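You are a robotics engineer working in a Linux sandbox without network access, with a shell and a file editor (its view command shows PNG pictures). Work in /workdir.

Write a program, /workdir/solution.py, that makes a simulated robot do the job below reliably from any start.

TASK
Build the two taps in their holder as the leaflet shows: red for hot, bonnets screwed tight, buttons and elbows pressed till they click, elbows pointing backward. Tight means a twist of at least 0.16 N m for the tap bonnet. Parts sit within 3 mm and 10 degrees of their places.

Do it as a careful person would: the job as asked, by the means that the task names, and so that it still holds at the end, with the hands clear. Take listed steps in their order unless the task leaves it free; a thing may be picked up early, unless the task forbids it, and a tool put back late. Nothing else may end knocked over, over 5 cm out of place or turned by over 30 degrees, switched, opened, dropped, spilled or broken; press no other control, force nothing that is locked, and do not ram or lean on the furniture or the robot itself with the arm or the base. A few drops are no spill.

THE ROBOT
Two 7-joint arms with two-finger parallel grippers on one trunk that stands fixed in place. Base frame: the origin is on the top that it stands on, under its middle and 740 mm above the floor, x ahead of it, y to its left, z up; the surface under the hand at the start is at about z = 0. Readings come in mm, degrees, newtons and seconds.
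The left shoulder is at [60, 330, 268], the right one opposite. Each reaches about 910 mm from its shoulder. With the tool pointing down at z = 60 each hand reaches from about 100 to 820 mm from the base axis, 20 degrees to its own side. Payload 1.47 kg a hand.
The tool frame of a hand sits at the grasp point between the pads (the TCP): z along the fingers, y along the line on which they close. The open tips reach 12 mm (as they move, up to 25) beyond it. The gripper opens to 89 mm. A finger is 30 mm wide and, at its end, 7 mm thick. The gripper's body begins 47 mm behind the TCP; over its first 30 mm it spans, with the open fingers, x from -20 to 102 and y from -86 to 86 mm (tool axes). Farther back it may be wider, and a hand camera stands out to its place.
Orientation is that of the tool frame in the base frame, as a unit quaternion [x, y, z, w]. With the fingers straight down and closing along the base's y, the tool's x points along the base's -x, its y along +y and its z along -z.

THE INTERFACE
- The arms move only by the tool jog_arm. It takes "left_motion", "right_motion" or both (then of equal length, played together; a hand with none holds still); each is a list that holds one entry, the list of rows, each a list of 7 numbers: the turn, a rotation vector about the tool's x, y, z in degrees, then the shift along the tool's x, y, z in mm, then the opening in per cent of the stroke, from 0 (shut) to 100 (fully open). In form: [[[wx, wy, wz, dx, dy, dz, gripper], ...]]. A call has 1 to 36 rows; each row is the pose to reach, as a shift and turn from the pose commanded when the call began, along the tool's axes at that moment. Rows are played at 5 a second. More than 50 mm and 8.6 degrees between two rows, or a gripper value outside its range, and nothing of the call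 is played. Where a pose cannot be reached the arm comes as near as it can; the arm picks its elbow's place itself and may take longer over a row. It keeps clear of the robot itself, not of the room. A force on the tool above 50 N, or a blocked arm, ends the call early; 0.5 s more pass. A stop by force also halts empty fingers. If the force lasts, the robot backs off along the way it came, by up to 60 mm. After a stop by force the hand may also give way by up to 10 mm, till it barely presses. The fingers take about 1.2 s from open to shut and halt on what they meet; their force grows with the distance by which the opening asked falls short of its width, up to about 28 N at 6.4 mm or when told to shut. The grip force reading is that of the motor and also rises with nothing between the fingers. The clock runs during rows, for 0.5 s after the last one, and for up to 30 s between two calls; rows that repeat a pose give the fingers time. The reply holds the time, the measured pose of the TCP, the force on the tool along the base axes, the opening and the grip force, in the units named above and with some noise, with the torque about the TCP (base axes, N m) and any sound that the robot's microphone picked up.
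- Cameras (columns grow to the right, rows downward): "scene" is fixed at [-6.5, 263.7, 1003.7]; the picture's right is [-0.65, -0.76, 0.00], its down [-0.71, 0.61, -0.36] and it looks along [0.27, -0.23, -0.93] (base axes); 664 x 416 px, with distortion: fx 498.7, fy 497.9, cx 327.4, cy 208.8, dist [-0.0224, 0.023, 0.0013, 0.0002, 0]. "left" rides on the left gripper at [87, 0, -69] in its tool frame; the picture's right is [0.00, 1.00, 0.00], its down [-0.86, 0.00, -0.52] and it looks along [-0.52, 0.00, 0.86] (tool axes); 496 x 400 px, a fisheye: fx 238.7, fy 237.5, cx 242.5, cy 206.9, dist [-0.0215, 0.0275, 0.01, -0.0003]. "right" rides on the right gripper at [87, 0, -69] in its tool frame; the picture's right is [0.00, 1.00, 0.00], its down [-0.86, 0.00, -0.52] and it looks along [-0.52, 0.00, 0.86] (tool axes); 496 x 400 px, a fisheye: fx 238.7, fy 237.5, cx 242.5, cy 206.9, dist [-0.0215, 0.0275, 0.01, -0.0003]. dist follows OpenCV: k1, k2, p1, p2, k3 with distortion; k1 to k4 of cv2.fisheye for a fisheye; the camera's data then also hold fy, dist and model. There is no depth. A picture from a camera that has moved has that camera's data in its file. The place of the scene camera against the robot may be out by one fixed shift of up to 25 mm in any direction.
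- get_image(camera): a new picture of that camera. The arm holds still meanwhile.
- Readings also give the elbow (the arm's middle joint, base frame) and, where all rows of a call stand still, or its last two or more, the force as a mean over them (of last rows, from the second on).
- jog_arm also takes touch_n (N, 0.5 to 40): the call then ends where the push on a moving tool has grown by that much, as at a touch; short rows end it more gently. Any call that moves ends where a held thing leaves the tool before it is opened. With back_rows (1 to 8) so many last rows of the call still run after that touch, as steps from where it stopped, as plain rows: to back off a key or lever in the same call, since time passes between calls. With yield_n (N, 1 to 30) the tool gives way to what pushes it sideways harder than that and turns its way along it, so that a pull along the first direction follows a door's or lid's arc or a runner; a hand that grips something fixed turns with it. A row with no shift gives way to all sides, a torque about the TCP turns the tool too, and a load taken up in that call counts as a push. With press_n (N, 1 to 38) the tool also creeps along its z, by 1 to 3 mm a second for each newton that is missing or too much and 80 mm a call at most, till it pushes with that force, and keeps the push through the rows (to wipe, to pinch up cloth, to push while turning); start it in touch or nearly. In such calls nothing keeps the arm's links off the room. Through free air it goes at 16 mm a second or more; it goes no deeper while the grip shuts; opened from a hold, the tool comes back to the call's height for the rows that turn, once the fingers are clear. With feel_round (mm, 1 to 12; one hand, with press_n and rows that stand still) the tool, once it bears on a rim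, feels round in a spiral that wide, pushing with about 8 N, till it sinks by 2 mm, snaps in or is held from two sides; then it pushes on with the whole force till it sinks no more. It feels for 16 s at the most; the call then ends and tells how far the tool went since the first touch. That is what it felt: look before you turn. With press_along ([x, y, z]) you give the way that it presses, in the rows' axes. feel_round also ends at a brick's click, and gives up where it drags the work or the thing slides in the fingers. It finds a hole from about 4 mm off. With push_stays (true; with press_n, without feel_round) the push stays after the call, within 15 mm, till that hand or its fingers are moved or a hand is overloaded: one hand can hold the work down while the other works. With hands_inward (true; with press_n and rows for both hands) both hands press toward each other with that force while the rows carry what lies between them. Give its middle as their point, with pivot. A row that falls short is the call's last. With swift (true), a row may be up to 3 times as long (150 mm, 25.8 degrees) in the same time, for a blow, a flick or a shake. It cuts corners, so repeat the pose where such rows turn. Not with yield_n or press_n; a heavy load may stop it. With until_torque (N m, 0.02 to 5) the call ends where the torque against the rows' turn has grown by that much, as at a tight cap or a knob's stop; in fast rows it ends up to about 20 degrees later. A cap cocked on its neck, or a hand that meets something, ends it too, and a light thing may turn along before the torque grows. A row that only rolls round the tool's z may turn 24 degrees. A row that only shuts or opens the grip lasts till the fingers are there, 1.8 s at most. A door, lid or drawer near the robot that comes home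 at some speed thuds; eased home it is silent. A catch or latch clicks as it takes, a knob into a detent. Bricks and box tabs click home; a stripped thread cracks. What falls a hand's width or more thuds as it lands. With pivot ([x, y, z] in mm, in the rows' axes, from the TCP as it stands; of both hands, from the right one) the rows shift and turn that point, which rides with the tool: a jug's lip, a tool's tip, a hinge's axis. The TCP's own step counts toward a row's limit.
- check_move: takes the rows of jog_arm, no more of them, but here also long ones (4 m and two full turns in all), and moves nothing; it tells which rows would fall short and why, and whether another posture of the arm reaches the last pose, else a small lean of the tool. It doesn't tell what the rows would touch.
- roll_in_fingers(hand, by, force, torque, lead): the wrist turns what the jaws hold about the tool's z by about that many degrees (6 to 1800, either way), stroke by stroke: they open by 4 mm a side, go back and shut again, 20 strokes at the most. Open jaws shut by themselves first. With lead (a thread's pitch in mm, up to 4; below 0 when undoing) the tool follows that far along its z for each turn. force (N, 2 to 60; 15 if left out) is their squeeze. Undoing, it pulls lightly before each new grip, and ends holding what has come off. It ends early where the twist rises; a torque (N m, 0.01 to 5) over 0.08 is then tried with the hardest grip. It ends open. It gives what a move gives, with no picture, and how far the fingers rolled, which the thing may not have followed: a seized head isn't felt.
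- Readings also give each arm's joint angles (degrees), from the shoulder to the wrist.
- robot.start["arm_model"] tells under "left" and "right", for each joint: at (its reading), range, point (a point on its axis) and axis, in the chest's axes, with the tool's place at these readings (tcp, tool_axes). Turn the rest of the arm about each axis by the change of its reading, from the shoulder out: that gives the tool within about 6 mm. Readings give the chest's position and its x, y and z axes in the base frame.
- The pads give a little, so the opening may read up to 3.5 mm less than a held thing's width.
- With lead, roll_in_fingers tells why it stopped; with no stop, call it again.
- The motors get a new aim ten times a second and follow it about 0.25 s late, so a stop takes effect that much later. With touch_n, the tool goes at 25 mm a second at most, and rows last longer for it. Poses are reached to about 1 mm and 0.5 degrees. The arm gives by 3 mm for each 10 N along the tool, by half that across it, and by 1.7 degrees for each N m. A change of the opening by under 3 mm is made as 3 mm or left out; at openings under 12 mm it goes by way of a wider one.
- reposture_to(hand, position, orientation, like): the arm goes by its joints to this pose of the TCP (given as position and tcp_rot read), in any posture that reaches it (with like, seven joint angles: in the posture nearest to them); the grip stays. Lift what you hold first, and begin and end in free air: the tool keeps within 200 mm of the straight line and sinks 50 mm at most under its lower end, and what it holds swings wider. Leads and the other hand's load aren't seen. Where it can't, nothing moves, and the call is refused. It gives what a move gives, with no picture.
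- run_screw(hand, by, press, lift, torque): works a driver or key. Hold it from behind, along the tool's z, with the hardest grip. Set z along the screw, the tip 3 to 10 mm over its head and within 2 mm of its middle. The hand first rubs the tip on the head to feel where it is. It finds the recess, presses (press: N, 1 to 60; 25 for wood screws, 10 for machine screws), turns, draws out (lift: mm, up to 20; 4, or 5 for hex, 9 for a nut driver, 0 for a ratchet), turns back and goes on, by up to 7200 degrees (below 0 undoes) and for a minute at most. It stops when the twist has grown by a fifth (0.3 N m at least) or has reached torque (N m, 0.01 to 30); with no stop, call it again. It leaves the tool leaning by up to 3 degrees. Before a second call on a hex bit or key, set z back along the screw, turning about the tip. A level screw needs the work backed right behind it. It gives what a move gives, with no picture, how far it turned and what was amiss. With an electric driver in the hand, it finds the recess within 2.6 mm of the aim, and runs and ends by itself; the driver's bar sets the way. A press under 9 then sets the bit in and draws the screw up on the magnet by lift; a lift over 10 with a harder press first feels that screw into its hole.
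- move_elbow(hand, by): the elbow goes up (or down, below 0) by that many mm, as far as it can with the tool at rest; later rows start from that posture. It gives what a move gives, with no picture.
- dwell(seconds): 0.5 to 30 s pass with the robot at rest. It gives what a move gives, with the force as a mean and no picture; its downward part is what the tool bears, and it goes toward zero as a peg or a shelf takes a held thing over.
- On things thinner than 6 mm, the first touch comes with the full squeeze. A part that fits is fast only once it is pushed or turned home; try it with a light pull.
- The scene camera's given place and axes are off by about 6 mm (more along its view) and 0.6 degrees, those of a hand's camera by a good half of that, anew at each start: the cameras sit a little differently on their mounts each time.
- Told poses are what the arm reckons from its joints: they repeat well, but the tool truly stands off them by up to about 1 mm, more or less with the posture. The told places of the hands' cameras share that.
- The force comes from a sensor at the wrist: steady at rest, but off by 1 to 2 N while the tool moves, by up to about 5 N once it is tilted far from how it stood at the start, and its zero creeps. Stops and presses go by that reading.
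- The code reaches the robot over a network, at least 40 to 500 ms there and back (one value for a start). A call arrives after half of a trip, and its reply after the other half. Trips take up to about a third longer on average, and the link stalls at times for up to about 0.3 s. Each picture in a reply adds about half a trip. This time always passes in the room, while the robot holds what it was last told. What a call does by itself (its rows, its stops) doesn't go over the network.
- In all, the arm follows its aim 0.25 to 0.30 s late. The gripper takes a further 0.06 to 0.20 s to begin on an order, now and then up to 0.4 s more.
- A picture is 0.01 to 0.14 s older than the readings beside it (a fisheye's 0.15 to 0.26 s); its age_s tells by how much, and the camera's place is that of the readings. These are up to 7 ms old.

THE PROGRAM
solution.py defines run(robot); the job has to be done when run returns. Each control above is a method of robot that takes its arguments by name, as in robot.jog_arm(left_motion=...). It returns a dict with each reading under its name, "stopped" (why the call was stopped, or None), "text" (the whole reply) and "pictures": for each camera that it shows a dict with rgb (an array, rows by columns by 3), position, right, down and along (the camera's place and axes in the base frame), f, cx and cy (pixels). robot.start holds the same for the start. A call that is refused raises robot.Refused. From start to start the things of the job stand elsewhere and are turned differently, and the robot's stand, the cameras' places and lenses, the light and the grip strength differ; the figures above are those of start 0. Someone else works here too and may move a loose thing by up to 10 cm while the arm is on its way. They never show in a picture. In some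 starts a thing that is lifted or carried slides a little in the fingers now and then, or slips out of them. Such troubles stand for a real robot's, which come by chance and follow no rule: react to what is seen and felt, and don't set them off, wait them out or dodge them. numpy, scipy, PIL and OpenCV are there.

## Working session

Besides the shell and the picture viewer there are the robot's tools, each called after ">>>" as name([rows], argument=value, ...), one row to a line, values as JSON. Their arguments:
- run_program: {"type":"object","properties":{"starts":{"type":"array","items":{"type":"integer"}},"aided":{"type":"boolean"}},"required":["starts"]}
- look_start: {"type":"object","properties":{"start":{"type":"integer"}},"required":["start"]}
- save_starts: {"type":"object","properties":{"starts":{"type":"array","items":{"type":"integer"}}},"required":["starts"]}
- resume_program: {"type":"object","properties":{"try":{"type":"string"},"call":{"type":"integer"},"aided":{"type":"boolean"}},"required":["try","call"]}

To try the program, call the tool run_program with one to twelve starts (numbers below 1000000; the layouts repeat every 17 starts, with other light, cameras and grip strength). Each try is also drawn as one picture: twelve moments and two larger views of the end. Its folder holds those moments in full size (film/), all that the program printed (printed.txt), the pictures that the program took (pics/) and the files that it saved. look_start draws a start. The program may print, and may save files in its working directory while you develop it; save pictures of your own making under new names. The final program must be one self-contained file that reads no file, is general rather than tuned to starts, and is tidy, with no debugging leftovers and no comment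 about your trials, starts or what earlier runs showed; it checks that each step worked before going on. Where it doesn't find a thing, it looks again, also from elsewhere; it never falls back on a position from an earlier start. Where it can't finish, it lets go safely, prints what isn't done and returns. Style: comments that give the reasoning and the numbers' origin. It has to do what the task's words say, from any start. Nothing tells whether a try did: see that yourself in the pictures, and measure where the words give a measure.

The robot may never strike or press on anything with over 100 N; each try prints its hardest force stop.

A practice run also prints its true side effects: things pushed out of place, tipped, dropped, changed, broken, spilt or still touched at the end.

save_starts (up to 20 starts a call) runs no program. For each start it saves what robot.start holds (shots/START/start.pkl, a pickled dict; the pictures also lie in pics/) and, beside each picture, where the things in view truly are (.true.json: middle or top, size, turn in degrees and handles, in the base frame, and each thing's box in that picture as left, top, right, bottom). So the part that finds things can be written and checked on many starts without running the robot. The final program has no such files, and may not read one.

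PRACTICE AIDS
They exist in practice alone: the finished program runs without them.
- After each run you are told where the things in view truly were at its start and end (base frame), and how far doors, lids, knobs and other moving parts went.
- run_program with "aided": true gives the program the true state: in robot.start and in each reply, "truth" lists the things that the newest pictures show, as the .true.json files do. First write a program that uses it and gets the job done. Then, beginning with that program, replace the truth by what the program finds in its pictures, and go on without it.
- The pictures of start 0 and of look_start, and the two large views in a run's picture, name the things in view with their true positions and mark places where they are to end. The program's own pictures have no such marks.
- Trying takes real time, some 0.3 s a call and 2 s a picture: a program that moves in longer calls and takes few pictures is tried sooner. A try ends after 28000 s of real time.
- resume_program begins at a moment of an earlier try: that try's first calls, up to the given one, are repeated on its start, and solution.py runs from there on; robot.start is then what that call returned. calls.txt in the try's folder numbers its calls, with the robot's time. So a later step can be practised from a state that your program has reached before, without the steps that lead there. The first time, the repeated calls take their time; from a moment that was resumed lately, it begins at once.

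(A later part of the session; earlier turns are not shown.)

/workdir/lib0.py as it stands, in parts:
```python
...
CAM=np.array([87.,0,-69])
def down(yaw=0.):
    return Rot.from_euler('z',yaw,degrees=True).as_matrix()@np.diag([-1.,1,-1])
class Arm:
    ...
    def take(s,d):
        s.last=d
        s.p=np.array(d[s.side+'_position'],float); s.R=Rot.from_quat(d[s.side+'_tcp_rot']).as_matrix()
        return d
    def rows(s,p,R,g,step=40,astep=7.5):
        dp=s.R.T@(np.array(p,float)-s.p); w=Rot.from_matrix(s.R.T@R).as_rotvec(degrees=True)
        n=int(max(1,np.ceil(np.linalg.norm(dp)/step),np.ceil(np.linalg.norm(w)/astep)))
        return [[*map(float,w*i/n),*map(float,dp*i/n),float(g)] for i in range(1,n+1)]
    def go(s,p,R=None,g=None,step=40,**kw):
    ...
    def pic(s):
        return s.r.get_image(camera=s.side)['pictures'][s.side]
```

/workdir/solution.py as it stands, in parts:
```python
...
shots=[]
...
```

View /workdir/runs/004_start2/film.png

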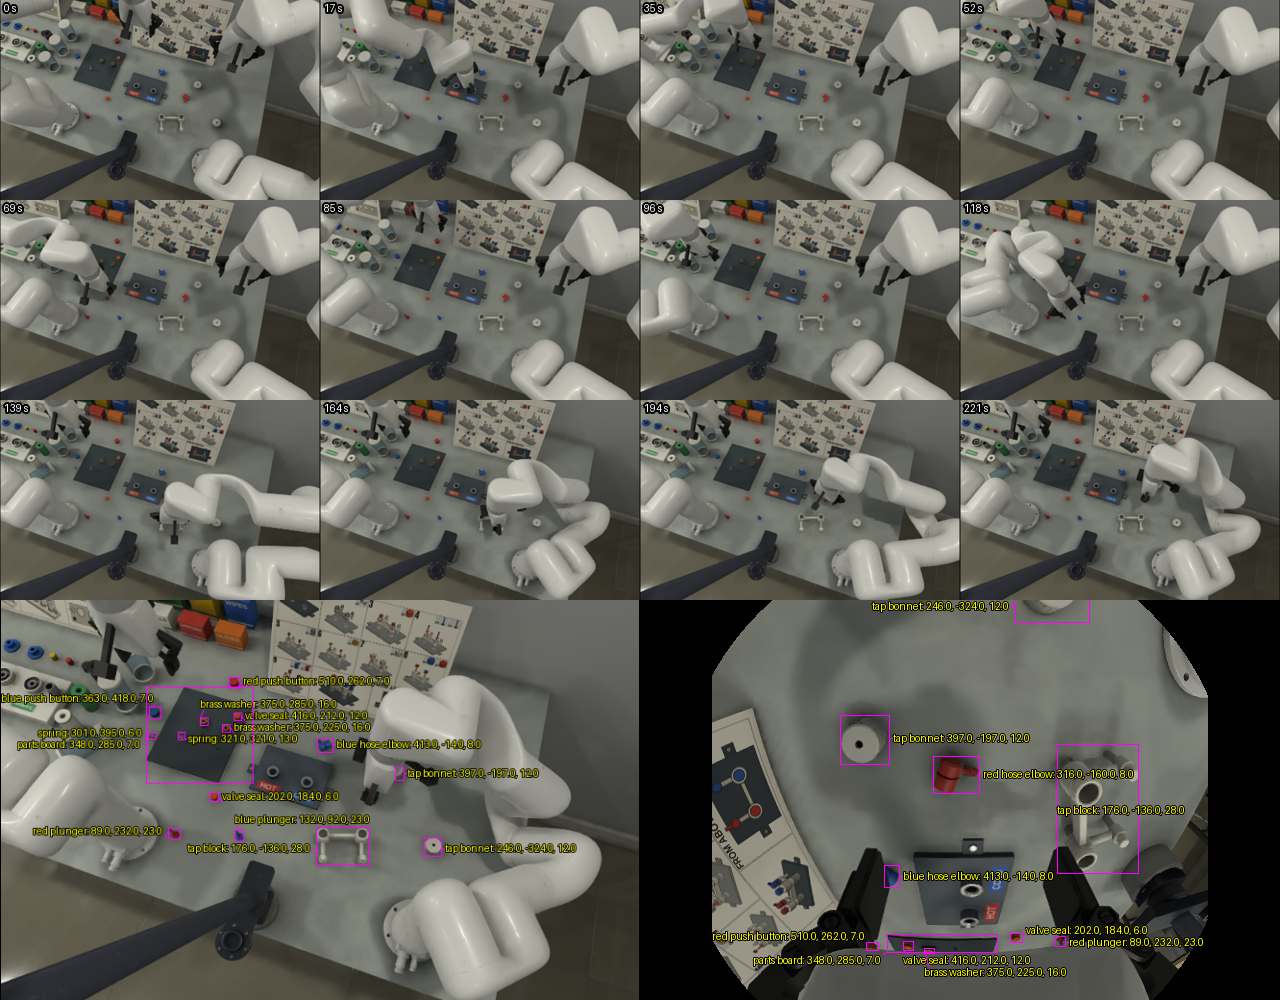

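```bash
cd /workdir; cat > cam0.py <<'E'
import numpy as np, cv2
def project(pic,P):
    P=np.asarray(P,float); M=np.array([pic['right'],pic['down'],pic['along']]); q=(P-pic['position'])@M.T
    k=pic['dist']
    if pic['model']=='fisheye':
        r=np.hypot(q[...,0],q[...,1])+1e-12; t=np.arctan2(r,q[...,2]); t2=t*t
        s=t*(1+t2*(k[0]+t2*(k[1]+t2*(k[2]+t2*k[3]))))/r
        x,y=q[...,0]*s,q[...,1]*s
    else:
        a,b=q[...,0]/q[...,2],q[...,1]/q[...,2]; r2=a*a+b*b; s=1+r2*(k[0]+r2*(k[1]+r2*k[4]))
        x=a*s+2*k[2]*a*b+k[3]*(r2+2*a*a); y=b*s+k[2]*(r2+2*b*b)+2*k[3]*a*b
    return np.stack([pic['f']*x+pic['cx'],pic['fy']*y+pic['cy']],-1)
def crop(pic,c,half,n=400,up=None):
    """virtual pinhole looking at c; the frame spans +-half mm at c"""
    c=np.asarray(c,float); a=c-pic['position']; a/=np.linalg.norm(a)
    if up is None: up=np.array([0,0,1.]) if abs(a[2])<0.95 else np.array(pic['down'])
    r=np.cross(a,up); r/=np.linalg.norm(r); d=np.cross(a,r)
    g=np.linspace(-half,half,n); P=c+g[None,:,None]*r+g[:,None,None]*d
    uv=project(pic,P).astype(np.float32)
    return cv2.remap(np.ascontiguousarray(pic['rgb'][...,::-1]),uv[...,0],uv[...,1],cv2.INTER_CUBIC)
def sheet(ims,cols,fn,gain=1.):
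    h,w=ims[0].shape[:2]; ims=list(ims)+[np.zeros_like(ims[0])]*(-len(ims)%cols)
    cv2.imwrite(fn,np.clip(np.vstack([np.hstack(ims[i:i+cols]) for i in range(0,len(ims),cols)])*gain,0,255).astype(np.uint8))
E
python3 -c "
from cam0 import *
import pickle
S=pickle.load(open('runs/004_start2/shots.pkl','rb'))
ims=[]
for n,side,pic,p,R,c,yaw,tilt in S:
    h={'holder':100,'block':70}.get(n,28)
    im=crop(pic,c,h,260); cv2.putText(im,'%s %d %d'%(n,yaw,tilt),(2,12),0,0.45,(255,255,255)); ims.append(im)
sheet(ims,6,'v/a.png',1.4)
"
```

```text
(no output)
```

View /workdir/v/a.png

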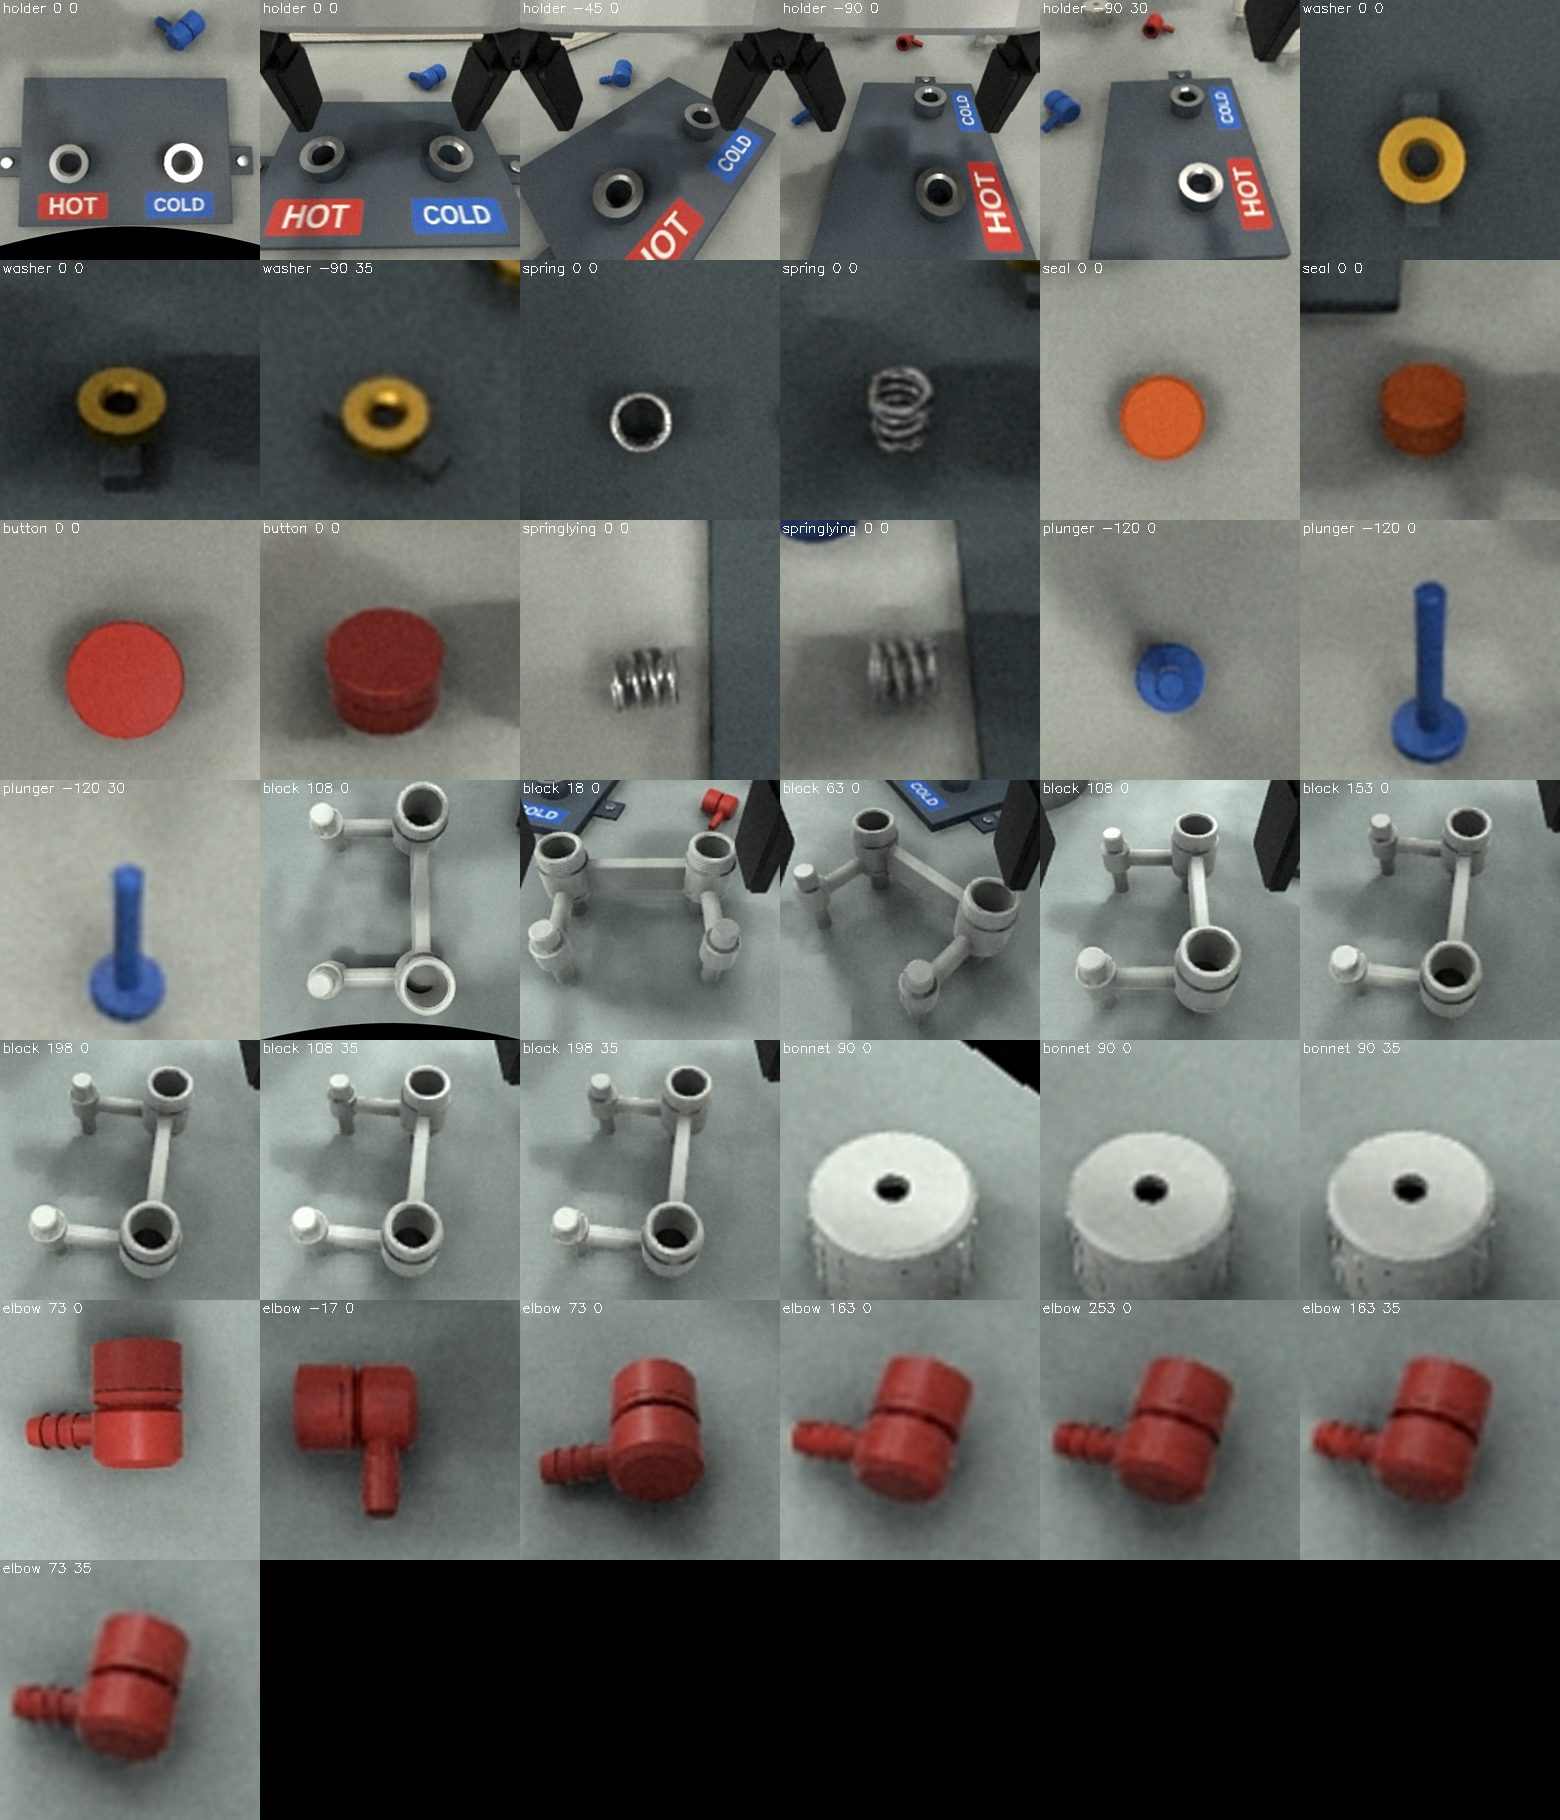

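```bash
cd /workdir
cat > kin0.py <<'E'
import numpy as np
from scipy.spatial.transform import Rotation as Rot
class Kin:
    def __init__(s,start,side):
        m=start['arm_model'][side]; s.at=np.array(m['at']); s.lim=np.array(m['range'])
        C=np.array(start['chest axes']).T; c=np.array(start['chest position'])
        s.pt=np.array(m['point'])@C.T+c; s.ax=np.array(m['axis'])@C.T; s.ax/=np.linalg.norm(s.ax,axis=1)[:,None]
        s.p0=C@np.array(m['tcp'])+c; s.R0=C@np.array(m['tool_axes']).T
    def fk(s,q):
        R=np.eye(3); t=np.zeros(3); P=[];A=[]
        for i in range(7):
            P.append(R@s.pt[i]+t); A.append(R@s.ax[i])
            Ri=Rot.from_rotvec(s.ax[i]*np.radians(q[i]-s.at[i])).as_matrix()
            t=R@(s.pt[i]-Ri@s.pt[i])+t; R=R@Ri
        return R@s.p0+t,R@s.R0,np.array(P),np.array(A)
    def ik(s,p,R,q,free=(0,1,3,4,5,6)):
        q=np.array(q,float); free=list(free)
        for it in range(60):
            p1,R1,P,A=s.fk(q)
            e=np.r_[p-p1,200*Rot.from_matrix(R@R1.T).as_rotvec()]
            if np.linalg.norm(e)<0.05: return q
            J=np.vstack([np.cross(A,p1-P).T,200*A.T])[:,free]
            d=np.degrees(J.T@np.linalg.solve(J@J.T+25*np.eye(6),e))
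            q[free]+=d*min(1,20/np.abs(d).max())
        return None
E
python3 -c "
from kin0 import *
import pickle
np.set_printoptions(precision=2,suppress=True,linewidth=150)
for st in (0,1):
  d=pickle.load(open(f'shots/{st}/start.pkl','rb'))
  for side in ('left','right'):
    k=Kin(d,side); print(side,k.fk(k.at)[0],d[side+'_position'])
    p,R,P,A=k.fk(np.zeros(7)); print(p,R.ravel());print(np.c_[P,A])
"
cat > solution.py <<'E'
import sys,os,pickle
sys.path.insert(0,'/workdir')
from lib0 import *
from kin0 import Kin
np.set_printoptions(precision=1,suppress=True,linewidth=150)
def run(robot):
    L=Arm(robot,'left'); Rr=Arm(robot,'right')
    K=Kin(robot.start,'left')
    def show(tag,d):
        q=np.array(d['left_joint angles']); print(tag,'t',d['t'],'q',q,'elbow',d['left_elbow'],'p',d['left_position'],'fk err',K.fk(q)[0]-d['left_position'],d['stopped'])
    def rep(p,R,q3=0):
        p=np.array(p,float); az=np.degrees(np.arctan2(p[1]-330,p[0]-60))
        q=K.ik(p,R,[-az,0,q3,100,0,90,-az-180]); print('want',q)
        try:
            d=L.take(robot.reposture_to(hand='left',position=list(p),orientation=list(Rot.from_matrix(R).as_quat()),like=list(q))); show('rep',d); return d
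        except robot.Refused as e: print('refused',e)
    d=rep([300,200,200],down(0)); print(d['text'])
    for z in (150,100,50,100,150,200): show('z',L.go([300,200,z]))
    for i in range(3): show('still',L.go([300,200,200]))
    for p in ([316,60,200],[316,60,100],[316,60,200],[300,200,200]): show('xy',L.go(p))
    rep([300,200,200],down(0))
    d=L.take(robot.move_elbow(hand='left',by=-50)); show('elbow',d); print(d['text'][-300:])
    d=L.take(robot.move_elbow(hand='left',by=200)); show('elbow',d)
    rep([230,110,120],down(-90))
    for g in (100,80,60,40,30,20,10,0):
        L.go([230,110,40],down(-90),g=g); L.go([230,110,35],down(-90),g=g); robot.dwell(seconds=1)
        d=L.go([230,110,5],down(-90),step=2,touch_n=3)
        e=robot.dwell(seconds=1)
        print('g',g,'w',d['left_grip_width'],'z',d['left_position'],d['left_contact_force'],e['left_position'],e['left_contact_force'])
        L.go([230,110,40],down(-90)); L.pic()
    print(d['text'])
    rep([230,110,200],down(-90))
    for tgt,yaw in (([62,430,200],90),([62,430,200],-90),([89,232,200],-70),([89,232,200],110),([29,85,200],0),([29,85,200],-90)):
        print('---',tgt,yaw)
        if rep(tgt,down(yaw)):
            print(robot.check_move(left_motion=[L.rows(np.array(tgt)-[0,0,170],down(yaw),40,step=20)])['text'])
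E
```

```text
left [409.9 214.7 307.2] [409.9, 214.6, 306.8]
[ -40.87  329.8  1150.48] [-1.  0. -0. -0. -1.  0. -0.  0.  1.]
[[  60.1   329.9   268.2     0.      0.     -1.  ]
 [  60.1   329.9   268.2    -0.      1.      0.  ]
 [  60.12  329.94  561.25   -0.      0.     -1.  ]
 [ 112.63  329.91  561.19   -0.      1.     -0.  ]
 [  35.13  329.83  903.66   -0.      0.     -1.  ]
 [  35.13  329.83  903.66   -0.      1.     -0.  ]
 [ -40.89  329.83 1000.68    0.     -0.     -1.  ]]
right [380.2 -92.2 349. ] [380.0, -92.2, 348.8]
[ -40.94 -330.15 1150.49] [-1. -0.  0.  0. -1.  0.  0.  0.  1.]
[[  60.1  -330.1   268.2     0.      0.      1.  ]
 [  60.1  -330.1   268.2     0.      1.      0.  ]
 [  60.12 -330.12  561.23   -0.     -0.      1.  ]
 [ 112.59 -330.08  561.25    0.      1.     -0.  ]
 [  35.08 -330.08  903.76   -0.      0.      1.  ]
 [  35.08 -330.08  903.76    0.      1.     -0.  ]
 [ -40.93 -330.11 1000.79    0.      0.      1.  ]]
left [431.83 166.47 244.  ] [432.0, 166.6, 243.9]
[ -41.09  329.89 1150.34] [-1.  0. -0. -0. -1. -0. -0. -0.  1.]
[[  59.87  329.92  268.      0.      0.     -1.  ]
 [  59.87  329.92  268.     -0.      1.      0.  ]
 [  59.93  329.91  561.08   -0.     -0.     -1.  ]
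 [ 112.4   329.91  561.06   -0.      1.      0.  ]
 [  34.94  329.87  903.59    0.      0.     -1.  ]
 [  34.94  329.87  903.59   -0.      1.      0.  ]
 [ -41.05  329.91 1000.54    0.      0.     -1.  ]]
right [ 421.08 -192.53  275.5 ] [421.0, -192.5, 275.6]
[ -40.87 -330.24 1150.43] [-1.  0.  0. -0. -1. -0.  0. -0.  1.]
[[  60.13 -330.08  268.      0.      0.      1.  ]
 [  60.13 -330.08  268.     -0.      1.      0.  ]
 [  60.16 -330.06  561.03   -0.     -0.      1.  ]
 [ 112.62 -330.08  561.03   -0.      1.      0.  ]
 [  35.09 -330.09  903.58    0.      0.      1.  ]
 [  35.09 -330.09  903.58   -0.      1.      0.  ]
 [ -40.89 -330.15 1000.63    0.     -0.      1.  ]]
```

>>> run_program(starts=[2])

```text
start 2: the program ran to its end; ended at 105 s after 83 calls; force stops 0; side effects: none; picture: runs/005_start2/film.png
truly, at the start (base frame, mm): tap block middle [176.0, -136.0, 28.0], turned 108.0 degrees; valve seal middle [202.0, 184.0, 6.0], turned -103.0 degrees; red plunger middle [89.0, 232.0, 23.0], turned -114.0 degrees; spring middle [321.0, 321.0, 13.0], turned 69.0 degrees; brass washer middle [375.0, 285.0, 16.0], turned -90.0 degrees; valve seal middle [416.0, 212.0, 12.0], turned -103.0 degrees; blue plunger middle [132.0, 92.0, 23.0], turned -48.0 degrees; spring middle [301.0, 395.0, 6.0], turned 6.0 degrees; brass washer middle [375.0, 225.0, 16.0], turned -90.0 degrees; tap bonnet middle [397.0, -197.0, 12.0], turned 127.0 degrees; red push button middle [510.0, 262.0, 7.0], turned -34.0 degrees; red hose elbow middle [316.0, -160.0, 8.0], turned 163.0 degrees; tap bonnet middle [246.0, -324.0, 12.0], turned -154.0 degrees; blue push button middle [363.0, 418.0, 7.0], turned 170.0 degrees; blue hose elbow middle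 [413.0, -14.0, 8.0], turned 44.0 degrees; tap leaflet middle [614.0, -28.0, 133.0], turned -88.0 degrees
truly, at the end (base frame, mm): tap block middle [176.0, -136.0, 28.0], turned 108.0 degrees; valve seal middle [202.0, 184.0, 6.0], turned -103.0 degrees; red plunger middle [89.0, 232.0, 23.0], turned -114.0 degrees; spring middle [321.0, 321.0, 13.0], turned 69.0 degrees; brass washer middle [375.0, 285.0, 16.0], turned -90.0 degrees; valve seal middle [416.0, 212.0, 12.0], turned -103.0 degrees; blue plunger middle [132.0, 92.0, 23.0], turned -48.0 degrees; spring middle [301.0, 395.0, 6.0], turned 6.0 degrees; brass washer middle [375.0, 225.0, 16.0], turned -90.0 degrees; tap bonnet middle [397.0, -197.0, 12.0], turned 127.0 degrees; red push button middle [510.0, 262.0, 7.0], turned -34.0 degrees; red hose elbow middle [316.0, -160.0, 8.0], turned 163.0 degrees; tap bonnet middle [246.0, -324.0, 12.0], turned -154.0 degrees; blue push button middle [363.0, 418.0, 7.0], turned 170.0 degrees; blue hose elbow middle [413.0, -14.0, 8.0], turned 44.0 degrees; tap leaflet middle [614.0, -28.0, 133.0], turned -88.0 degrees
ow's line, as far along as the tool got
g 10 w 8.2 z [229.9, 109.7, 25.1] [-0.2, 0.2, 0.9] [230.0, 109.6, 25.1] [0.0, 0.0, 0.5]
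go left [230 110   5] err 19.4 stopped in row 7 (left hand): the force on the tool changed by as much as was asked; the commanded pose now lies on the row's line, as far along as the tool got
g 0 w 0.0 z [229.2, 109.5, 24.4] [-0.4, 0.1, 0.5] [229.3, 109.6, 24.4] [0.0, 0.2, 0.4]
t: 93.9
left_position: [229.2, 109.5, 24.4]
left_tcp_rot: [0.707, 0.708, 0.0, -0.002]
left_contact_force: [-0.4, 0.1, 0.5]
left_wrist_torque: [-0.04, -0.01, -0.01]
left_grip_width: 0.0
left_grasp_force: 22.8
left_joint angles: [126.1, -54.6, -88.1, 160.8, -74.9, 57.7, -166.8]
left_elbow: [242.9, 490.8, 438.8]
right_position: [381.1, -262.7, 320.3]
right_tcp_rot: [0.0, 1.0, 0.0, 0.001]
right_contact_force: [0.1, -0.1, 0.0]
right_wrist_torque: [0.01, 0.01, 0.02]
right_grip_width: 88.7
right_grasp_force: 0.1
right_joint angles: [72.6, -44.6, -41.5, 127.5, -27.8, 89.0, -139.2]
right_elbow: [39.9, -510.0, 504.0]
left joints allow a turn about the tool's z of: [10.0, -360.0]
chest position: [0.1, 0.1, 267.9]
chest axes: [[1.0, 0.0, 0.0], [0.0, 1.0, 0.0], [0.0, 0.0, 1.0]]
stopped in row 7 (left hand): the force on the tool changed by as much as was asked; the commanded pose now lies on the row's line, as far along as the tool got
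want [  52.3  -37.9    0.   154.6    0.    63.3 -217.7]
rep t 98.4 q [ 118.7  -67.1  -51.4  150.6  -46.3   86.5 -173.9] elbow [220.0, 536.2, 411.9] p [230.8, 109.8, 200.2] fk err [ 0.1  0.7 -0.4] None
--- [62, 430, 200] 90
want [ -88.8  -93.7    0.   172.     0.   101.7 -178.9]
refused it found no way there; nothing moved
--- [62, 430, 200] -90
want [ -88.8  -93.7    0.   172.     0.   101.7 -358.8]
refused it found no way there; nothing moved
--- [89, 232, 200] -70
want [  73.5  -92.8    0.   171.9    0.   100.9 -176.5]
refused it found no way there; nothing moved
--- [89, 232, 200] 110
want [ 73.5 -92.8   0.  171.9   0.  100.9   3.5]
refused it found no way there; nothing moved
--- [29, 85, 200] 0
want [ 97.2 -46.    0.  159.    0.   67.  -82.8]
rep t 102.0 q [ 96.3 -46.1   0.7 159.    0.4  67.  -83.2] elbow [78.8, 503.9, 509.1] p [29.7, 84.6, 200.2] fk err [0.4 0.  0.1] None
every row is in reach
--- [29, 85, 200] -90
want [  97.2  -46.     0.   159.     0.    67.  -172.8]
rep t 104.9 q [  97.6  -46.    -0.6  159.    -0.3   67.1 -172.9] elbow [83.9, 502.9, 509.1] p [29.7, 84.7, 200.1] fk err [ 0.   0.5 -0.3] None
every row is in reach
```

```bash
cd /workdir; cat $(ls -d runs/*|tail -1)/printed.txt | grep -v "^right_\|^chest" | cut -c1-330
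```

```text
want [  28.5  -39.2    0.   155.4    0.    63.8 -151.5]
rep t 1.7 q [  28.6  -39.3   -0.1  155.5   -0.2   63.9 -151.4] elbow [-67.1, 400.2, 528.1] p [299.5, 200.4, 199.8] fk err [-0.2  0.4 -0.5] None
t: 1.7
left_position: [299.5, 200.4, 199.8]
left_tcp_rot: [0.0, 1.0, 0.001, 0.0]
left_contact_force: [0.1, -0.2, 0.0]
left_wrist_torque: [0.02, 0.02, -0.01]
left_grip_width: 88.7
left_grasp_force: 0.1
left_joint angles: [28.6, -39.3, -0.1, 155.5, -0.2, 63.9, -151.4]
left_elbow: [-67.1, 400.2, 528.1]
z t 2.9 q [  29.   -34.4   -0.4  161.1   -0.4   53.5 -151.2] elbow [-47.0, 389.9, 539.8] p [300.5, 199.5, 149.3] fk err [ 0.  -0.1  0.4] None
z t 4.0 q [  29.3  -27.4   -0.8  165.7   -0.7   41.9 -151. ] elbow [-16.9, 373.8, 552.1] p [299.6, 199.7, 101.2] fk err [-0.2  0.3 -0.2] None
z t 5.1 q [  29.5  -15.7   -1.3  168.1   -0.9   27.9 -151.1] elbow [35.1, 345.0, 564.1] p [300.4, 199.8, 49.4] fk err [ 0.   0.6 -0. ] None
z t 6.3 q [  29.6  -27.5   -1.4  166.    -1.1   41.4 -150.8] elbow [-16.0, 375.0, 551.8] p [300.0, 200.4, 100.1] fk err [-0.   0.4  0.1] None
z t 7.4 q [  28.7  -35.1   -0.2  161.5   -0.3   53.5 -151.4] elbow [-50.0, 390.0, 538.0] p [299.4, 200.4, 150.4] fk err [ 0.3  0.1 -0.1] None
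z t 8.6 q [  29.   -39.1   -0.4  155.4   -0.5   63.7 -151.2] elbow [-66.0, 400.0, 529.1] p [300.5, 199.6, 199.7] fk err [-0.1  0.6 -0.4] None
still t 9.5 q [  29.   -39.    -0.4  155.3   -0.5   63.8 -151.2] elbow [-64.9, 399.9, 528.9] p [300.5, 199.6, 199.7] fk err [-0.1  0.6 -0.3] None
still t 10.5 q [  29.   -39.3   -0.5  155.3   -0.5   64.  -151.3] elbow [-65.9, 401.0, 528.2] p [300.3, 200.7, 200.6] fk err [-0.2 -0.   0. ] None
still t 11.4 q [  29.1  -39.1   -0.3  155.4   -0.4   63.8 -151. ] elbow [-65.9, 400.1, 527.9] p [299.6, 199.3, 199.5] fk err [-0.1  0.1 -0.3] None
xy t 13.8 q [  35.5  -17.3   10.4  138.9    3.4   58.2 -136.5] elbow [24.0, 344.1, 563.1] p [316.5, 60.8, 200.9] fk err [-0.1 -0.2  0.4] None
xy t 15.9 q [  35.3   -6.1   11.4  147.1    1.8   39.  -134.8] elbow [70.0, 310.0, 565.0] p [316.1, 59.4, 99.8] fk err [0.1 0.4 0.1] None
xy t 17.3 q [  35.7  -17.4   10.3  139.1    3.4   58.  -136.4] elbow [24.0, 345.0, 562.8] p [315.5, 60.3, 200.6] fk err [0.3 0.1 0.3] None
xy t 18.8 q [  28.9  -39.3   -0.4  155.6   -0.3   63.7 -151.4] elbow [-67.0, 400.0, 527.9] p [299.6, 200.3, 198.9] fk err [-0.1  0.2 -0.1] None
want [  28.5  -39.2    0.   155.4    0.    63.8 -151.5]
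rep t 19.8 q [  28.9  -39.2   -0.2  155.3   -0.3   63.9 -151.2] elbow [-66.1, 399.9, 528.0] p [300.1, 199.5, 200.2] fk err [-0.2  0.1  0.1] None
elbow t 21.4 q [  74.5  -51.1  -39.2  153.5  -31.1   73.  -122.7] elbow [37.8, 534.0, 484.0] p [300.3, 199.4, 200.0] fk err [-0.3  0.7 -0. ] None
-0.1]
elbow t 23.1 q [  34.8  -39.3   -5.6  155.2   -4.1   64.1 -147.9] elbow [-56.1, 417.0, 527.8] p [300.2, 199.5, 200.2] fk err [-0.2  0.4  0.1] None
want [  52.3  -29.4    0.   163.4    0.    46.  -217.7]
rep t 25.6 q [ 118.   -64.2  -64.5  158.2  -57.4   75.1 -172.3] elbow [220.8, 531.9, 415.9] p [230.0, 110.0, 120.3] fk err [ 0.4  0.4 -0.2] None
go left [230 110   5] err 17.4 stopped in row 8 (left hand): the force on the tool changed by as much as was asked; the commanded pose now lies on the row's line, as far along as the tool got
g 100 w 88.7 z [230.4, 109.6, 22.4] [0.0, -0.1, 0.2] [230.4, 109.5, 22.4] [0.1, -0.2, 0.1]
go left [230 110   5] err 23.3 stopped in row 6 (left hand): the force on the tool changed by as much as was asked; the commanded pose now lies on the row's line, as far along as the tool got
g 80 w 70.7 z [229.9, 110.5, 28.3] [-0.3, 0.1, 1.6] [229.9, 110.4, 28.3] [-0.4, 0.3, 1.2]
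go left [230 110   5] err 27.4 stopped in row 3 (left hand): the force on the tool changed by as much as was asked; the commanded pose now lies on the row's line, as far along as the tool got
g 60 w 52.7 z [230.2, 110.3, 32.4] [0.0, 0.3, 0.7] [230.3, 110.1, 32.4] [-0.2, 0.0, 0.2]
go left [230 110   5] err 29.5 stopped in row 2 (left hand): the force on the tool changed by as much as was asked; the commanded pose now lies on the row's line, as far along as the tool got
g 40 w 36.0 z [229.5, 110.7, 34.5] [-0.2, 0.4, 0.8] [229.5, 110.6, 34.5] [-0.3, 0.1, 0.6]
go left [230 110   5] err 30.1 stopped in row 2 (left hand): the force on the tool changed by as much as was asked; the commanded pose now lies on the row's line, as far along as the tool got
g 30 w 26.9 z [229.7, 110.0, 35.1] [-0.1, 0.8, 1.4] [230.0, 109.5, 35.1] [0.1, 0.3, 0.8]
go left [230 110   5] err 22.5 stopped in row 6 (left hand): the force on the tool changed by as much as was asked; the commanded pose now lies on the row's line, as far along as the tool got
g 20 w 18.0 z [230.3, 110.3, 27.5] [-0.2, 0.4, 0.8] [230.2, 110.1, 27.6] [0.0, 0.0, 0.3]
go left [230 110   5] err 20.1 stopped in row 7 (left hand): the force on the tool changed by as much as was asked; the commanded pose now lies on the row's line, as far along as the tool got
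g 10 w 8.2 z [229.9, 109.7, 25.1] [-0.2, 0.2, 0.9] [230.0, 109.6, 25.1] [0.0, 0.0, 0.5]
go left [230 110   5] err 19.4 stopped in row 7 (left hand): the force on the tool changed by as much as was asked; the commanded pose now lies on the row's line, as far along as the tool got
g 0 w 0.0 z [229.2, 109.5, 24.4] [-0.4, 0.1, 0.5] [229.3, 109.6, 24.4] [0.0, 0.2, 0.4]
t: 93.9
left_position: [229.2, 109.5, 24.4]
left_tcp_rot: [0.707, 0.708, 0.0, -0.002]
left_contact_force: [-0.4, 0.1, 0.5]
left_wrist_torque: [-0.04, -0.01, -0.01]
left_grip_width: 0.0
left_grasp_force: 22.8
left_joint angles: [126.1, -54.6, -88.1, 160.8, -74.9, 57.7, -166.8]
left_elbow: [242.9, 490.8, 438.8]
left joints allow a turn about the tool's z of: [10.0, -360.0]
stopped in row 7 (left hand): the force on the tool changed by as much as was asked; the commanded pose now lies on the row's line, as far along as the tool got
want [  52.3  -37.9    0.   154.6    0.    63.3 -217.7]
rep t 98.4 q [ 118.7  -67.1  -51.4  150.6  -46.3   86.5 -173.9] elbow [220.0, 536.2, 411.9] p [230.8, 109.8, 200.2] fk err [ 0.1  0.7 -0.4] None
--- [62, 430, 200] 90
want [ -88.8  -93.7    0.   172.     0.   101.7 -178.9]
refused it found no way there; nothing moved
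--- [62, 430, 200] -90
want [ -88.8  -93.7    0.   172.     0.   101.7 -358.8]
refused it found no way there; nothing moved
--- [89, 232, 200] -70
want [  73.5  -92.8    0.   171.9    0.   100.9 -176.5]
refused it found no way there; nothing moved
--- [89, 232, 200] 110
want [ 73.5 -92.8   0.  171.9   0.  100.9   3.5]
refused it found no way there; nothing moved
--- [29, 85, 200] 0
want [ 97.2 -46.    0.  159.    0.   67.  -82.8]
rep t 102.0 q [ 96.3 -46.1   0.7 159.    0.4  67.  -83.2] elbow [78.8, 503.9, 509.1] p [29.7, 84.6, 200.2] fk err [0.4 0.  0.1] None
every row is in reach
--- [29, 85, 200] -90
want [  97.2  -46.     0.   159.     0.    67.  -172.8]
rep t 104.9 q [  97.6  -46.    -0.6  159.    -0.3   67.1 -172.9] elbow [83.9, 502.9, 509.1] p [29.7, 84.7, 200.1] fk err [ 0.   0.5 -0.3] None
every row is in reach
```

```bash
cd /workdir
cat > solution.py <<'E'
import sys,os,pickle
sys.path.insert(0,'/workdir')
from lib0 import *
from kin0 import Kin
np.set_printoptions(precision=2,suppress=True,linewidth=150)
shots=[]
def run(robot):
    L=Arm(robot,'left'); Rr=Arm(robot,'right')
    KS={s:Kin(robot.start,s) for s in ('left','right')}
    def rep(A,p,R):
        K=KS[A.side]; sg=1 if A.side=='left' else -1
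        p=np.array(p,float); az=np.degrees(np.arctan2(p[1]-330*sg,p[0]-60))
        q=K.ik(p,R,[-az*sg,0,0,120,0,60,0]); q[6]=(q[6]+180)%360-180
        try:
            return A.take(robot.reposture_to(hand=A.side,position=list(p),orientation=list(Rot.from_matrix(R).as_quat()),like=list(q)))
        except robot.Refused as e: print('refused',p,q,e)
    rep(Rr,[300,-400,300],down(-90))
    R=down(20); C=np.array([316,70,150.]); rep(L,C,R)
    for d in [(0,0,0)]*2+[(0.3,0,0)]*5+[(0,0.3,0)]*5+[(0,0,-0.3)]*4+[(0,0,-10)]*4+[(5,0,0),(-5,0,0)]*2:
        C=C+d; dd=R.T@np.array(d,float)
        r=L.take(robot.jog_arm(left_motion=[[[0,0,0,*map(float,dd),100]]]))
        e1=L.p-C; r=L.take(robot.dwell(seconds=0.5))
        print(d,e1,L.p-C,Rot.from_matrix(L.R@R.T).as_rotvec(degrees=True))
    def view(A,name,c,yaw,tilt,dist,off,g=100):
        R=Rot.from_euler('z',yaw,degrees=True).as_matrix()@Rot.from_euler('y',-tilt,degrees=True).as_matrix()@down(0)
        a=np.radians(off); ray=R@np.array([-np.sin(a),0,np.cos(a)])
        p=c-ray*dist-R@CAM
        A.go([A.p[0],A.p[1],max(A.p[2],130)],g=g)
        if rep(A,[p[0],p[1],max(p[2],130)],R) is None: return
        A.go(p,R)
        robot.dwell(seconds=0.5)
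        r=A.take(robot.get_image(camera=A.side)); shots.append((name,A.side,r['pictures'][A.side],A.p,A.R,c,yaw,tilt))
    H=np.array([300,36,20.])
    for yaw in (0,60,120,180,240,290): view(L,'holder',H,yaw,0,150,10)
    for yaw in (0,90,180,270): view(L,'holder',H,yaw,0,170,38)
    view(L,'holder',H,0,20,150,20); view(L,'holder',H,90,-20,150,20); view(L,'holder',H,-20,-25,160,38)
    L.go([L.p[0],L.p[1],200]);rep(L,[300,400,300],down(90))
    for yaw in (0,-90,-180,-270): view(Rr,'holder',H,yaw,0,150,10)
    for yaw in (0,-90): view(Rr,'holder',H,yaw,0,170,38)
    view(Rr,'holder',H,-90,-20,150,20)
    c=np.array([176,-136,28.])
    for yaw in (18,-72,-162,-252): view(Rr,'block',c,yaw,0,160,10)
    for yaw in (18,-162,-252): view(Rr,'block',c,yaw,0,160,38)
    for yaw in (-162,-252): view(Rr,'block',c,yaw,-25,160,40)
    c=np.array([397,-197,12.]); view(Rr,'bonnet',c,-90,0,105,0); view(Rr,'bonnet',c,-90,0,135,42); view(Rr,'bonnet',c,-60,-22,145,42)
    c=np.array([316,-160,10.]); view(Rr,'elbow',c,-107,0,100,0)
    for yaw in (-17,-107,-197): view(Rr,'elbow',c,yaw,0,135,42)
    for yaw in (-17,-107): view(Rr,'elbow',c,yaw,-22,145,42)
    for g in (100,40,20,0): view(Rr,'fingers',np.array([330,-300,0.]),-90,0,200,30,g)
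    pickle.dump(shots,open('shots.pkl','wb'))
    # the right hand seen by the left one
    shots2=[]
    rep(Rr,[300,-100,200],down(0))
    Rr.go([300,-100,200],down(0),g=40)
    R=Rot.from_euler('z',-90,degrees=True).as_matrix()@Rot.from_euler('y',-50,degrees=True).as_matrix()@down(0)
    rep(L,[300,60,230],R)
    for yaw,g in ((0,40),(-90,40),(-90,100),(-90,15),(-180,15)):
        rep(Rr,[300,-120,230],down(yaw)); Rr.go([300,-120,230],down(yaw),g=g); robot.dwell(seconds=1.5)
        r=Rr.take(robot.get_image(camera='left')); shots2.append((r['pictures']['left'],Rr.p,Rr.R,r['right_grip_width'],r['right_joint angles']))
    pickle.dump(shots2,open('shots2.pkl','wb'))
E
```

```text
(no output)
```

>>> run_program(starts=[2])

```text
start 2: the program crashed; ended at 61 s after 55 calls; force stops 0; side effects: none; picture: runs/006_start2/film.png
truly, at the start (base frame, mm): tap block middle [176.0, -136.0, 28.0], turned 108.0 degrees; valve seal middle [202.0, 184.0, 6.0], turned -103.0 degrees; red plunger middle [89.0, 232.0, 23.0], turned -114.0 degrees; spring middle [321.0, 321.0, 13.0], turned 69.0 degrees; brass washer middle [375.0, 285.0, 16.0], turned -90.0 degrees; valve seal middle [416.0, 212.0, 12.0], turned -103.0 degrees; blue plunger middle [132.0, 92.0, 23.0], turned -48.0 degrees; spring middle [301.0, 395.0, 6.0], turned 6.0 degrees; brass washer middle [375.0, 225.0, 16.0], turned -90.0 degrees; tap bonnet middle [397.0, -197.0, 12.0], turned 127.0 degrees; red push button middle [510.0, 262.0, 7.0], turned -34.0 degrees; red hose elbow middle [316.0, -160.0, 8.0], turned 163.0 degrees; tap bonnet middle [246.0, -324.0, 12.0], turned -154.0 degrees; blue push button middle [363.0, 418.0, 7.0], turned 170.0 degrees; blue hose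 elbow middle [413.0, -14.0, 8.0], turned 44.0 degrees; tap leaflet middle [614.0, -28.0, 133.0], turned -88.0 degrees
truly, at the end (base frame, mm): tap block middle [176.0, -136.0, 28.0], turned 108.0 degrees; valve seal middle [202.0, 184.0, 6.0], turned -103.0 degrees; red plunger middle [89.0, 232.0, 23.0], turned -114.0 degrees; spring middle [321.0, 321.0, 13.0], turned 69.0 degrees; brass washer middle [375.0, 285.0, 16.0], turned -90.0 degrees; valve seal middle [416.0, 212.0, 12.0], turned -103.0 degrees; blue plunger middle [132.0, 92.0, 23.0], turned -48.0 degrees; spring middle [301.0, 395.0, 6.0], turned 6.0 degrees; brass washer middle [375.0, 225.0, 16.0], turned -90.0 degrees; tap bonnet middle [397.0, -197.0, 12.0], turned 127.0 degrees; red push button middle [510.0, 262.0, 7.0], turned -34.0 degrees; red hose elbow middle [316.0, -160.0, 8.0], turned 163.0 degrees; tap bonnet middle [246.0, -324.0, 12.0], turned -154.0 degrees; blue push button middle [363.0, 418.0, 7.0], turned 170.0 degrees; blue hose elbow middle [413.0, -14.0, 8.0], turned 44.0 degrees; tap leaflet middle [614.0, -28.0, 133.0], turned -88.0 degrees
(0, 0, 0) [-0.3 -0.2  0. ] [-0.3 -0.2  0. ] [0.07 0.25 0.04]
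(0, 0, 0) [-0.3 -0.2  0. ] [-0.3 -0.2  0. ] [0.07 0.25 0.04]
(0.3, 0, 0) [-0.6 -0.2  0. ] [-0.6 -0.2  0. ] [0.07 0.25 0.04]
(0.3, 0, 0) [0.5 0.1 0. ] [0.3 0.1 0. ] [0.07 0.25 0.04]
(0.3, 0, 0) [-0.   0.1  0. ] [-0.   0.1  0. ] [0.07 0.25 0.04]
(0.3, 0, 0) [-0.3  0.1  0. ] [-0.3  0.1  0. ] [0.07 0.25 0.04]
(0.3, 0, 0) [0.4 0.4 0. ] [ 0.3  0.3 -0.1] [0.07 0.25 0.04]
(0, 0.3, 0) [ 0.3  0.  -0.1] [ 0.3  0.  -0.1] [0.07 0.25 0.04]
(0, 0.3, 0) [ 0.3 -0.3 -0.1] [ 0.3 -0.3 -0.1] [0.07 0.25 0.04]
(0, 0.3, 0) [ 0.3 -0.6 -0.1] [ 0.3 -0.6 -0.1] [0.07 0.25 0.04]
(0, 0.3, 0) [-0.   0.3 -0.2] [-0.   0.1 -0.1] [0.07 0.25 0.04]
(0, 0.3, 0) [ 0.1 -0.1 -0.1] [ 0.1 -0.2 -0.1] [0.07 0.25 0.04]
(0, 0, -0.3) [ 0.1 -0.1  0.2] [-0.  -0.2  0.2] [0.07 0.25 0.04]
(0, 0, -0.3) [-0.  -0.1  0.5] [ 0.1 -0.1  0.5] [0.07 0.25 0.04]
(0, 0, -0.3) [-0.  -0.3 -0.4] [ 0.1 -0.4 -0.3] [0.07 0.25 0.04]
(0, 0, -0.3) [ 0.1 -0.4  0. ] [ 0.1 -0.4  0. ] [0.07 0.25 0.04]
(0, 0, -10) [0.1 0.3 0.1] [ 0.1  0.2 -0.1] [0.07 0.25 0.04]
(0, 0, -10) [-0.1  0.6 -0.4] [ 0.1  0.5 -0.1] [0.07 0.25 0.04]
(0, 0, -10) [ 0.3  0.1 -0.4] [ 0.3  0.1 -0.3] [0.07 0.25 0.04]
(0, 0, -10) [ 0.2 -0.1  0.1] [-0.1  0.1  0. ] [0.07 0.25 0.04]
(5, 0, 0) [0.3 0.6 0. ] [-0.   0.5  0. ] [0.07 0.25 0.04]
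(-5, 0, 0) [-0.2  0.  -0.1] [-0.1  0.2 -0.1] [0.07 0.25 0.04]
(5, 0, 0) [-0.1  0.4 -0.2] [-0.2  0.3 -0.1] [0.07 0.25 0.04]
(-5, 0, 0) [-0.1  0.2 -0.4] [-0.   0.3 -0.4] [0.07 0.25 0.04]
Traceback (most recent call last):
  File "solution.py", line 34, in run
    for yaw in (0,60,120,180,240,290): view(L,'holder',H,yaw,0,150,10)
                                       ~~~~^^^^^^^^^^^^^^^^^^^^^^^^^^^
  File "solution.py", line 32, in view
    r=A.take(robot.get_image(camera=A.side)); shots.append((name,A.side,r['pictures'][A.side],A.p,A.R,c,yaw,tilt))
  File "/workdir/lib0.py", line 11, in take
    s.p=np.array(d[s.side+'_position'],float); s.R=Rot.from_quat(d[s.side+'_tcp_rot']).as_matrix()
                 ~^^^^^^^^^^^^^^^^^^^^
KeyError: 'left_position'
```

```bash
cd /workdir; cat $(ls -d runs/*|tail -1)/printed.txt | cut -c1-200|head -30
```

```text
(0, 0, 0) [-0.3 -0.2  0. ] [-0.3 -0.2  0. ] [0.07 0.25 0.04]
(0, 0, 0) [-0.3 -0.2  0. ] [-0.3 -0.2  0. ] [0.07 0.25 0.04]
(0.3, 0, 0) [-0.6 -0.2  0. ] [-0.6 -0.2  0. ] [0.07 0.25 0.04]
(0.3, 0, 0) [0.5 0.1 0. ] [0.3 0.1 0. ] [0.07 0.25 0.04]
(0.3, 0, 0) [-0.   0.1  0. ] [-0.   0.1  0. ] [0.07 0.25 0.04]
(0.3, 0, 0) [-0.3  0.1  0. ] [-0.3  0.1  0. ] [0.07 0.25 0.04]
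(0.3, 0, 0) [0.4 0.4 0. ] [ 0.3  0.3 -0.1] [0.07 0.25 0.04]
(0, 0.3, 0) [ 0.3  0.  -0.1] [ 0.3  0.  -0.1] [0.07 0.25 0.04]
(0, 0.3, 0) [ 0.3 -0.3 -0.1] [ 0.3 -0.3 -0.1] [0.07 0.25 0.04]
(0, 0.3, 0) [ 0.3 -0.6 -0.1] [ 0.3 -0.6 -0.1] [0.07 0.25 0.04]
(0, 0.3, 0) [-0.   0.3 -0.2] [-0.   0.1 -0.1] [0.07 0.25 0.04]
(0, 0.3, 0) [ 0.1 -0.1 -0.1] [ 0.1 -0.2 -0.1] [0.07 0.25 0.04]
(0, 0, -0.3) [ 0.1 -0.1  0.2] [-0.  -0.2  0.2] [0.07 0.25 0.04]
(0, 0, -0.3) [-0.  -0.1  0.5] [ 0.1 -0.1  0.5] [0.07 0.25 0.04]
(0, 0, -0.3) [-0.  -0.3 -0.4] [ 0.1 -0.4 -0.3] [0.07 0.25 0.04]
(0, 0, -0.3) [ 0.1 -0.4  0. ] [ 0.1 -0.4  0. ] [0.07 0.25 0.04]
(0, 0, -10) [0.1 0.3 0.1] [ 0.1  0.2 -0.1] [0.07 0.25 0.04]
(0, 0, -10) [-0.1  0.6 -0.4] [ 0.1  0.5 -0.1] [0.07 0.25 0.04]
(0, 0, -10) [ 0.3  0.1 -0.4] [ 0.3  0.1 -0.3] [0.07 0.25 0.04]
(0, 0, -10) [ 0.2 -0.1  0.1] [-0.1  0.1  0. ] [0.07 0.25 0.04]
(5, 0, 0) [0.3 0.6 0. ] [-0.   0.5  0. ] [0.07 0.25 0.04]
(-5, 0, 0) [-0.2  0.  -0.1] [-0.1  0.2 -0.1] [0.07 0.25 0.04]
(5, 0, 0) [-0.1  0.4 -0.2] [-0.2  0.3 -0.1] [0.07 0.25 0.04]
(-5, 0, 0) [-0.1  0.2 -0.4] [-0.   0.3 -0.4] [0.07 0.25 0.04]
Traceback (most recent call last):
  File "solution.py", line 34, in run
```

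```bash
cd /workdir
python3 - <<'E'
s=open('solution.py').read()
a=s.index("    for d in [(0,0,0)]"); b=s.index("    def view")
s=s[:a]+s[b:]
s=s.replace("robot.dwell(seconds=0.5)\n        r=A.take(robot.get_image(camera=A.side))","A.take(robot.dwell(seconds=0.5))\n        r=robot.get_image(camera=A.side)")
s=s.replace("robot.dwell(seconds=1.5)\n        r=Rr.take(robot.get_image(camera='left')); shots2.append((r['pictures']['left']","r=Rr.take(robot.dwell(seconds=1.5))\n        shots2.append((robot.get_image(camera='left')['pictures']['left']")
open('solution.py','w').write(s)
E
```

```text
(no output)
```

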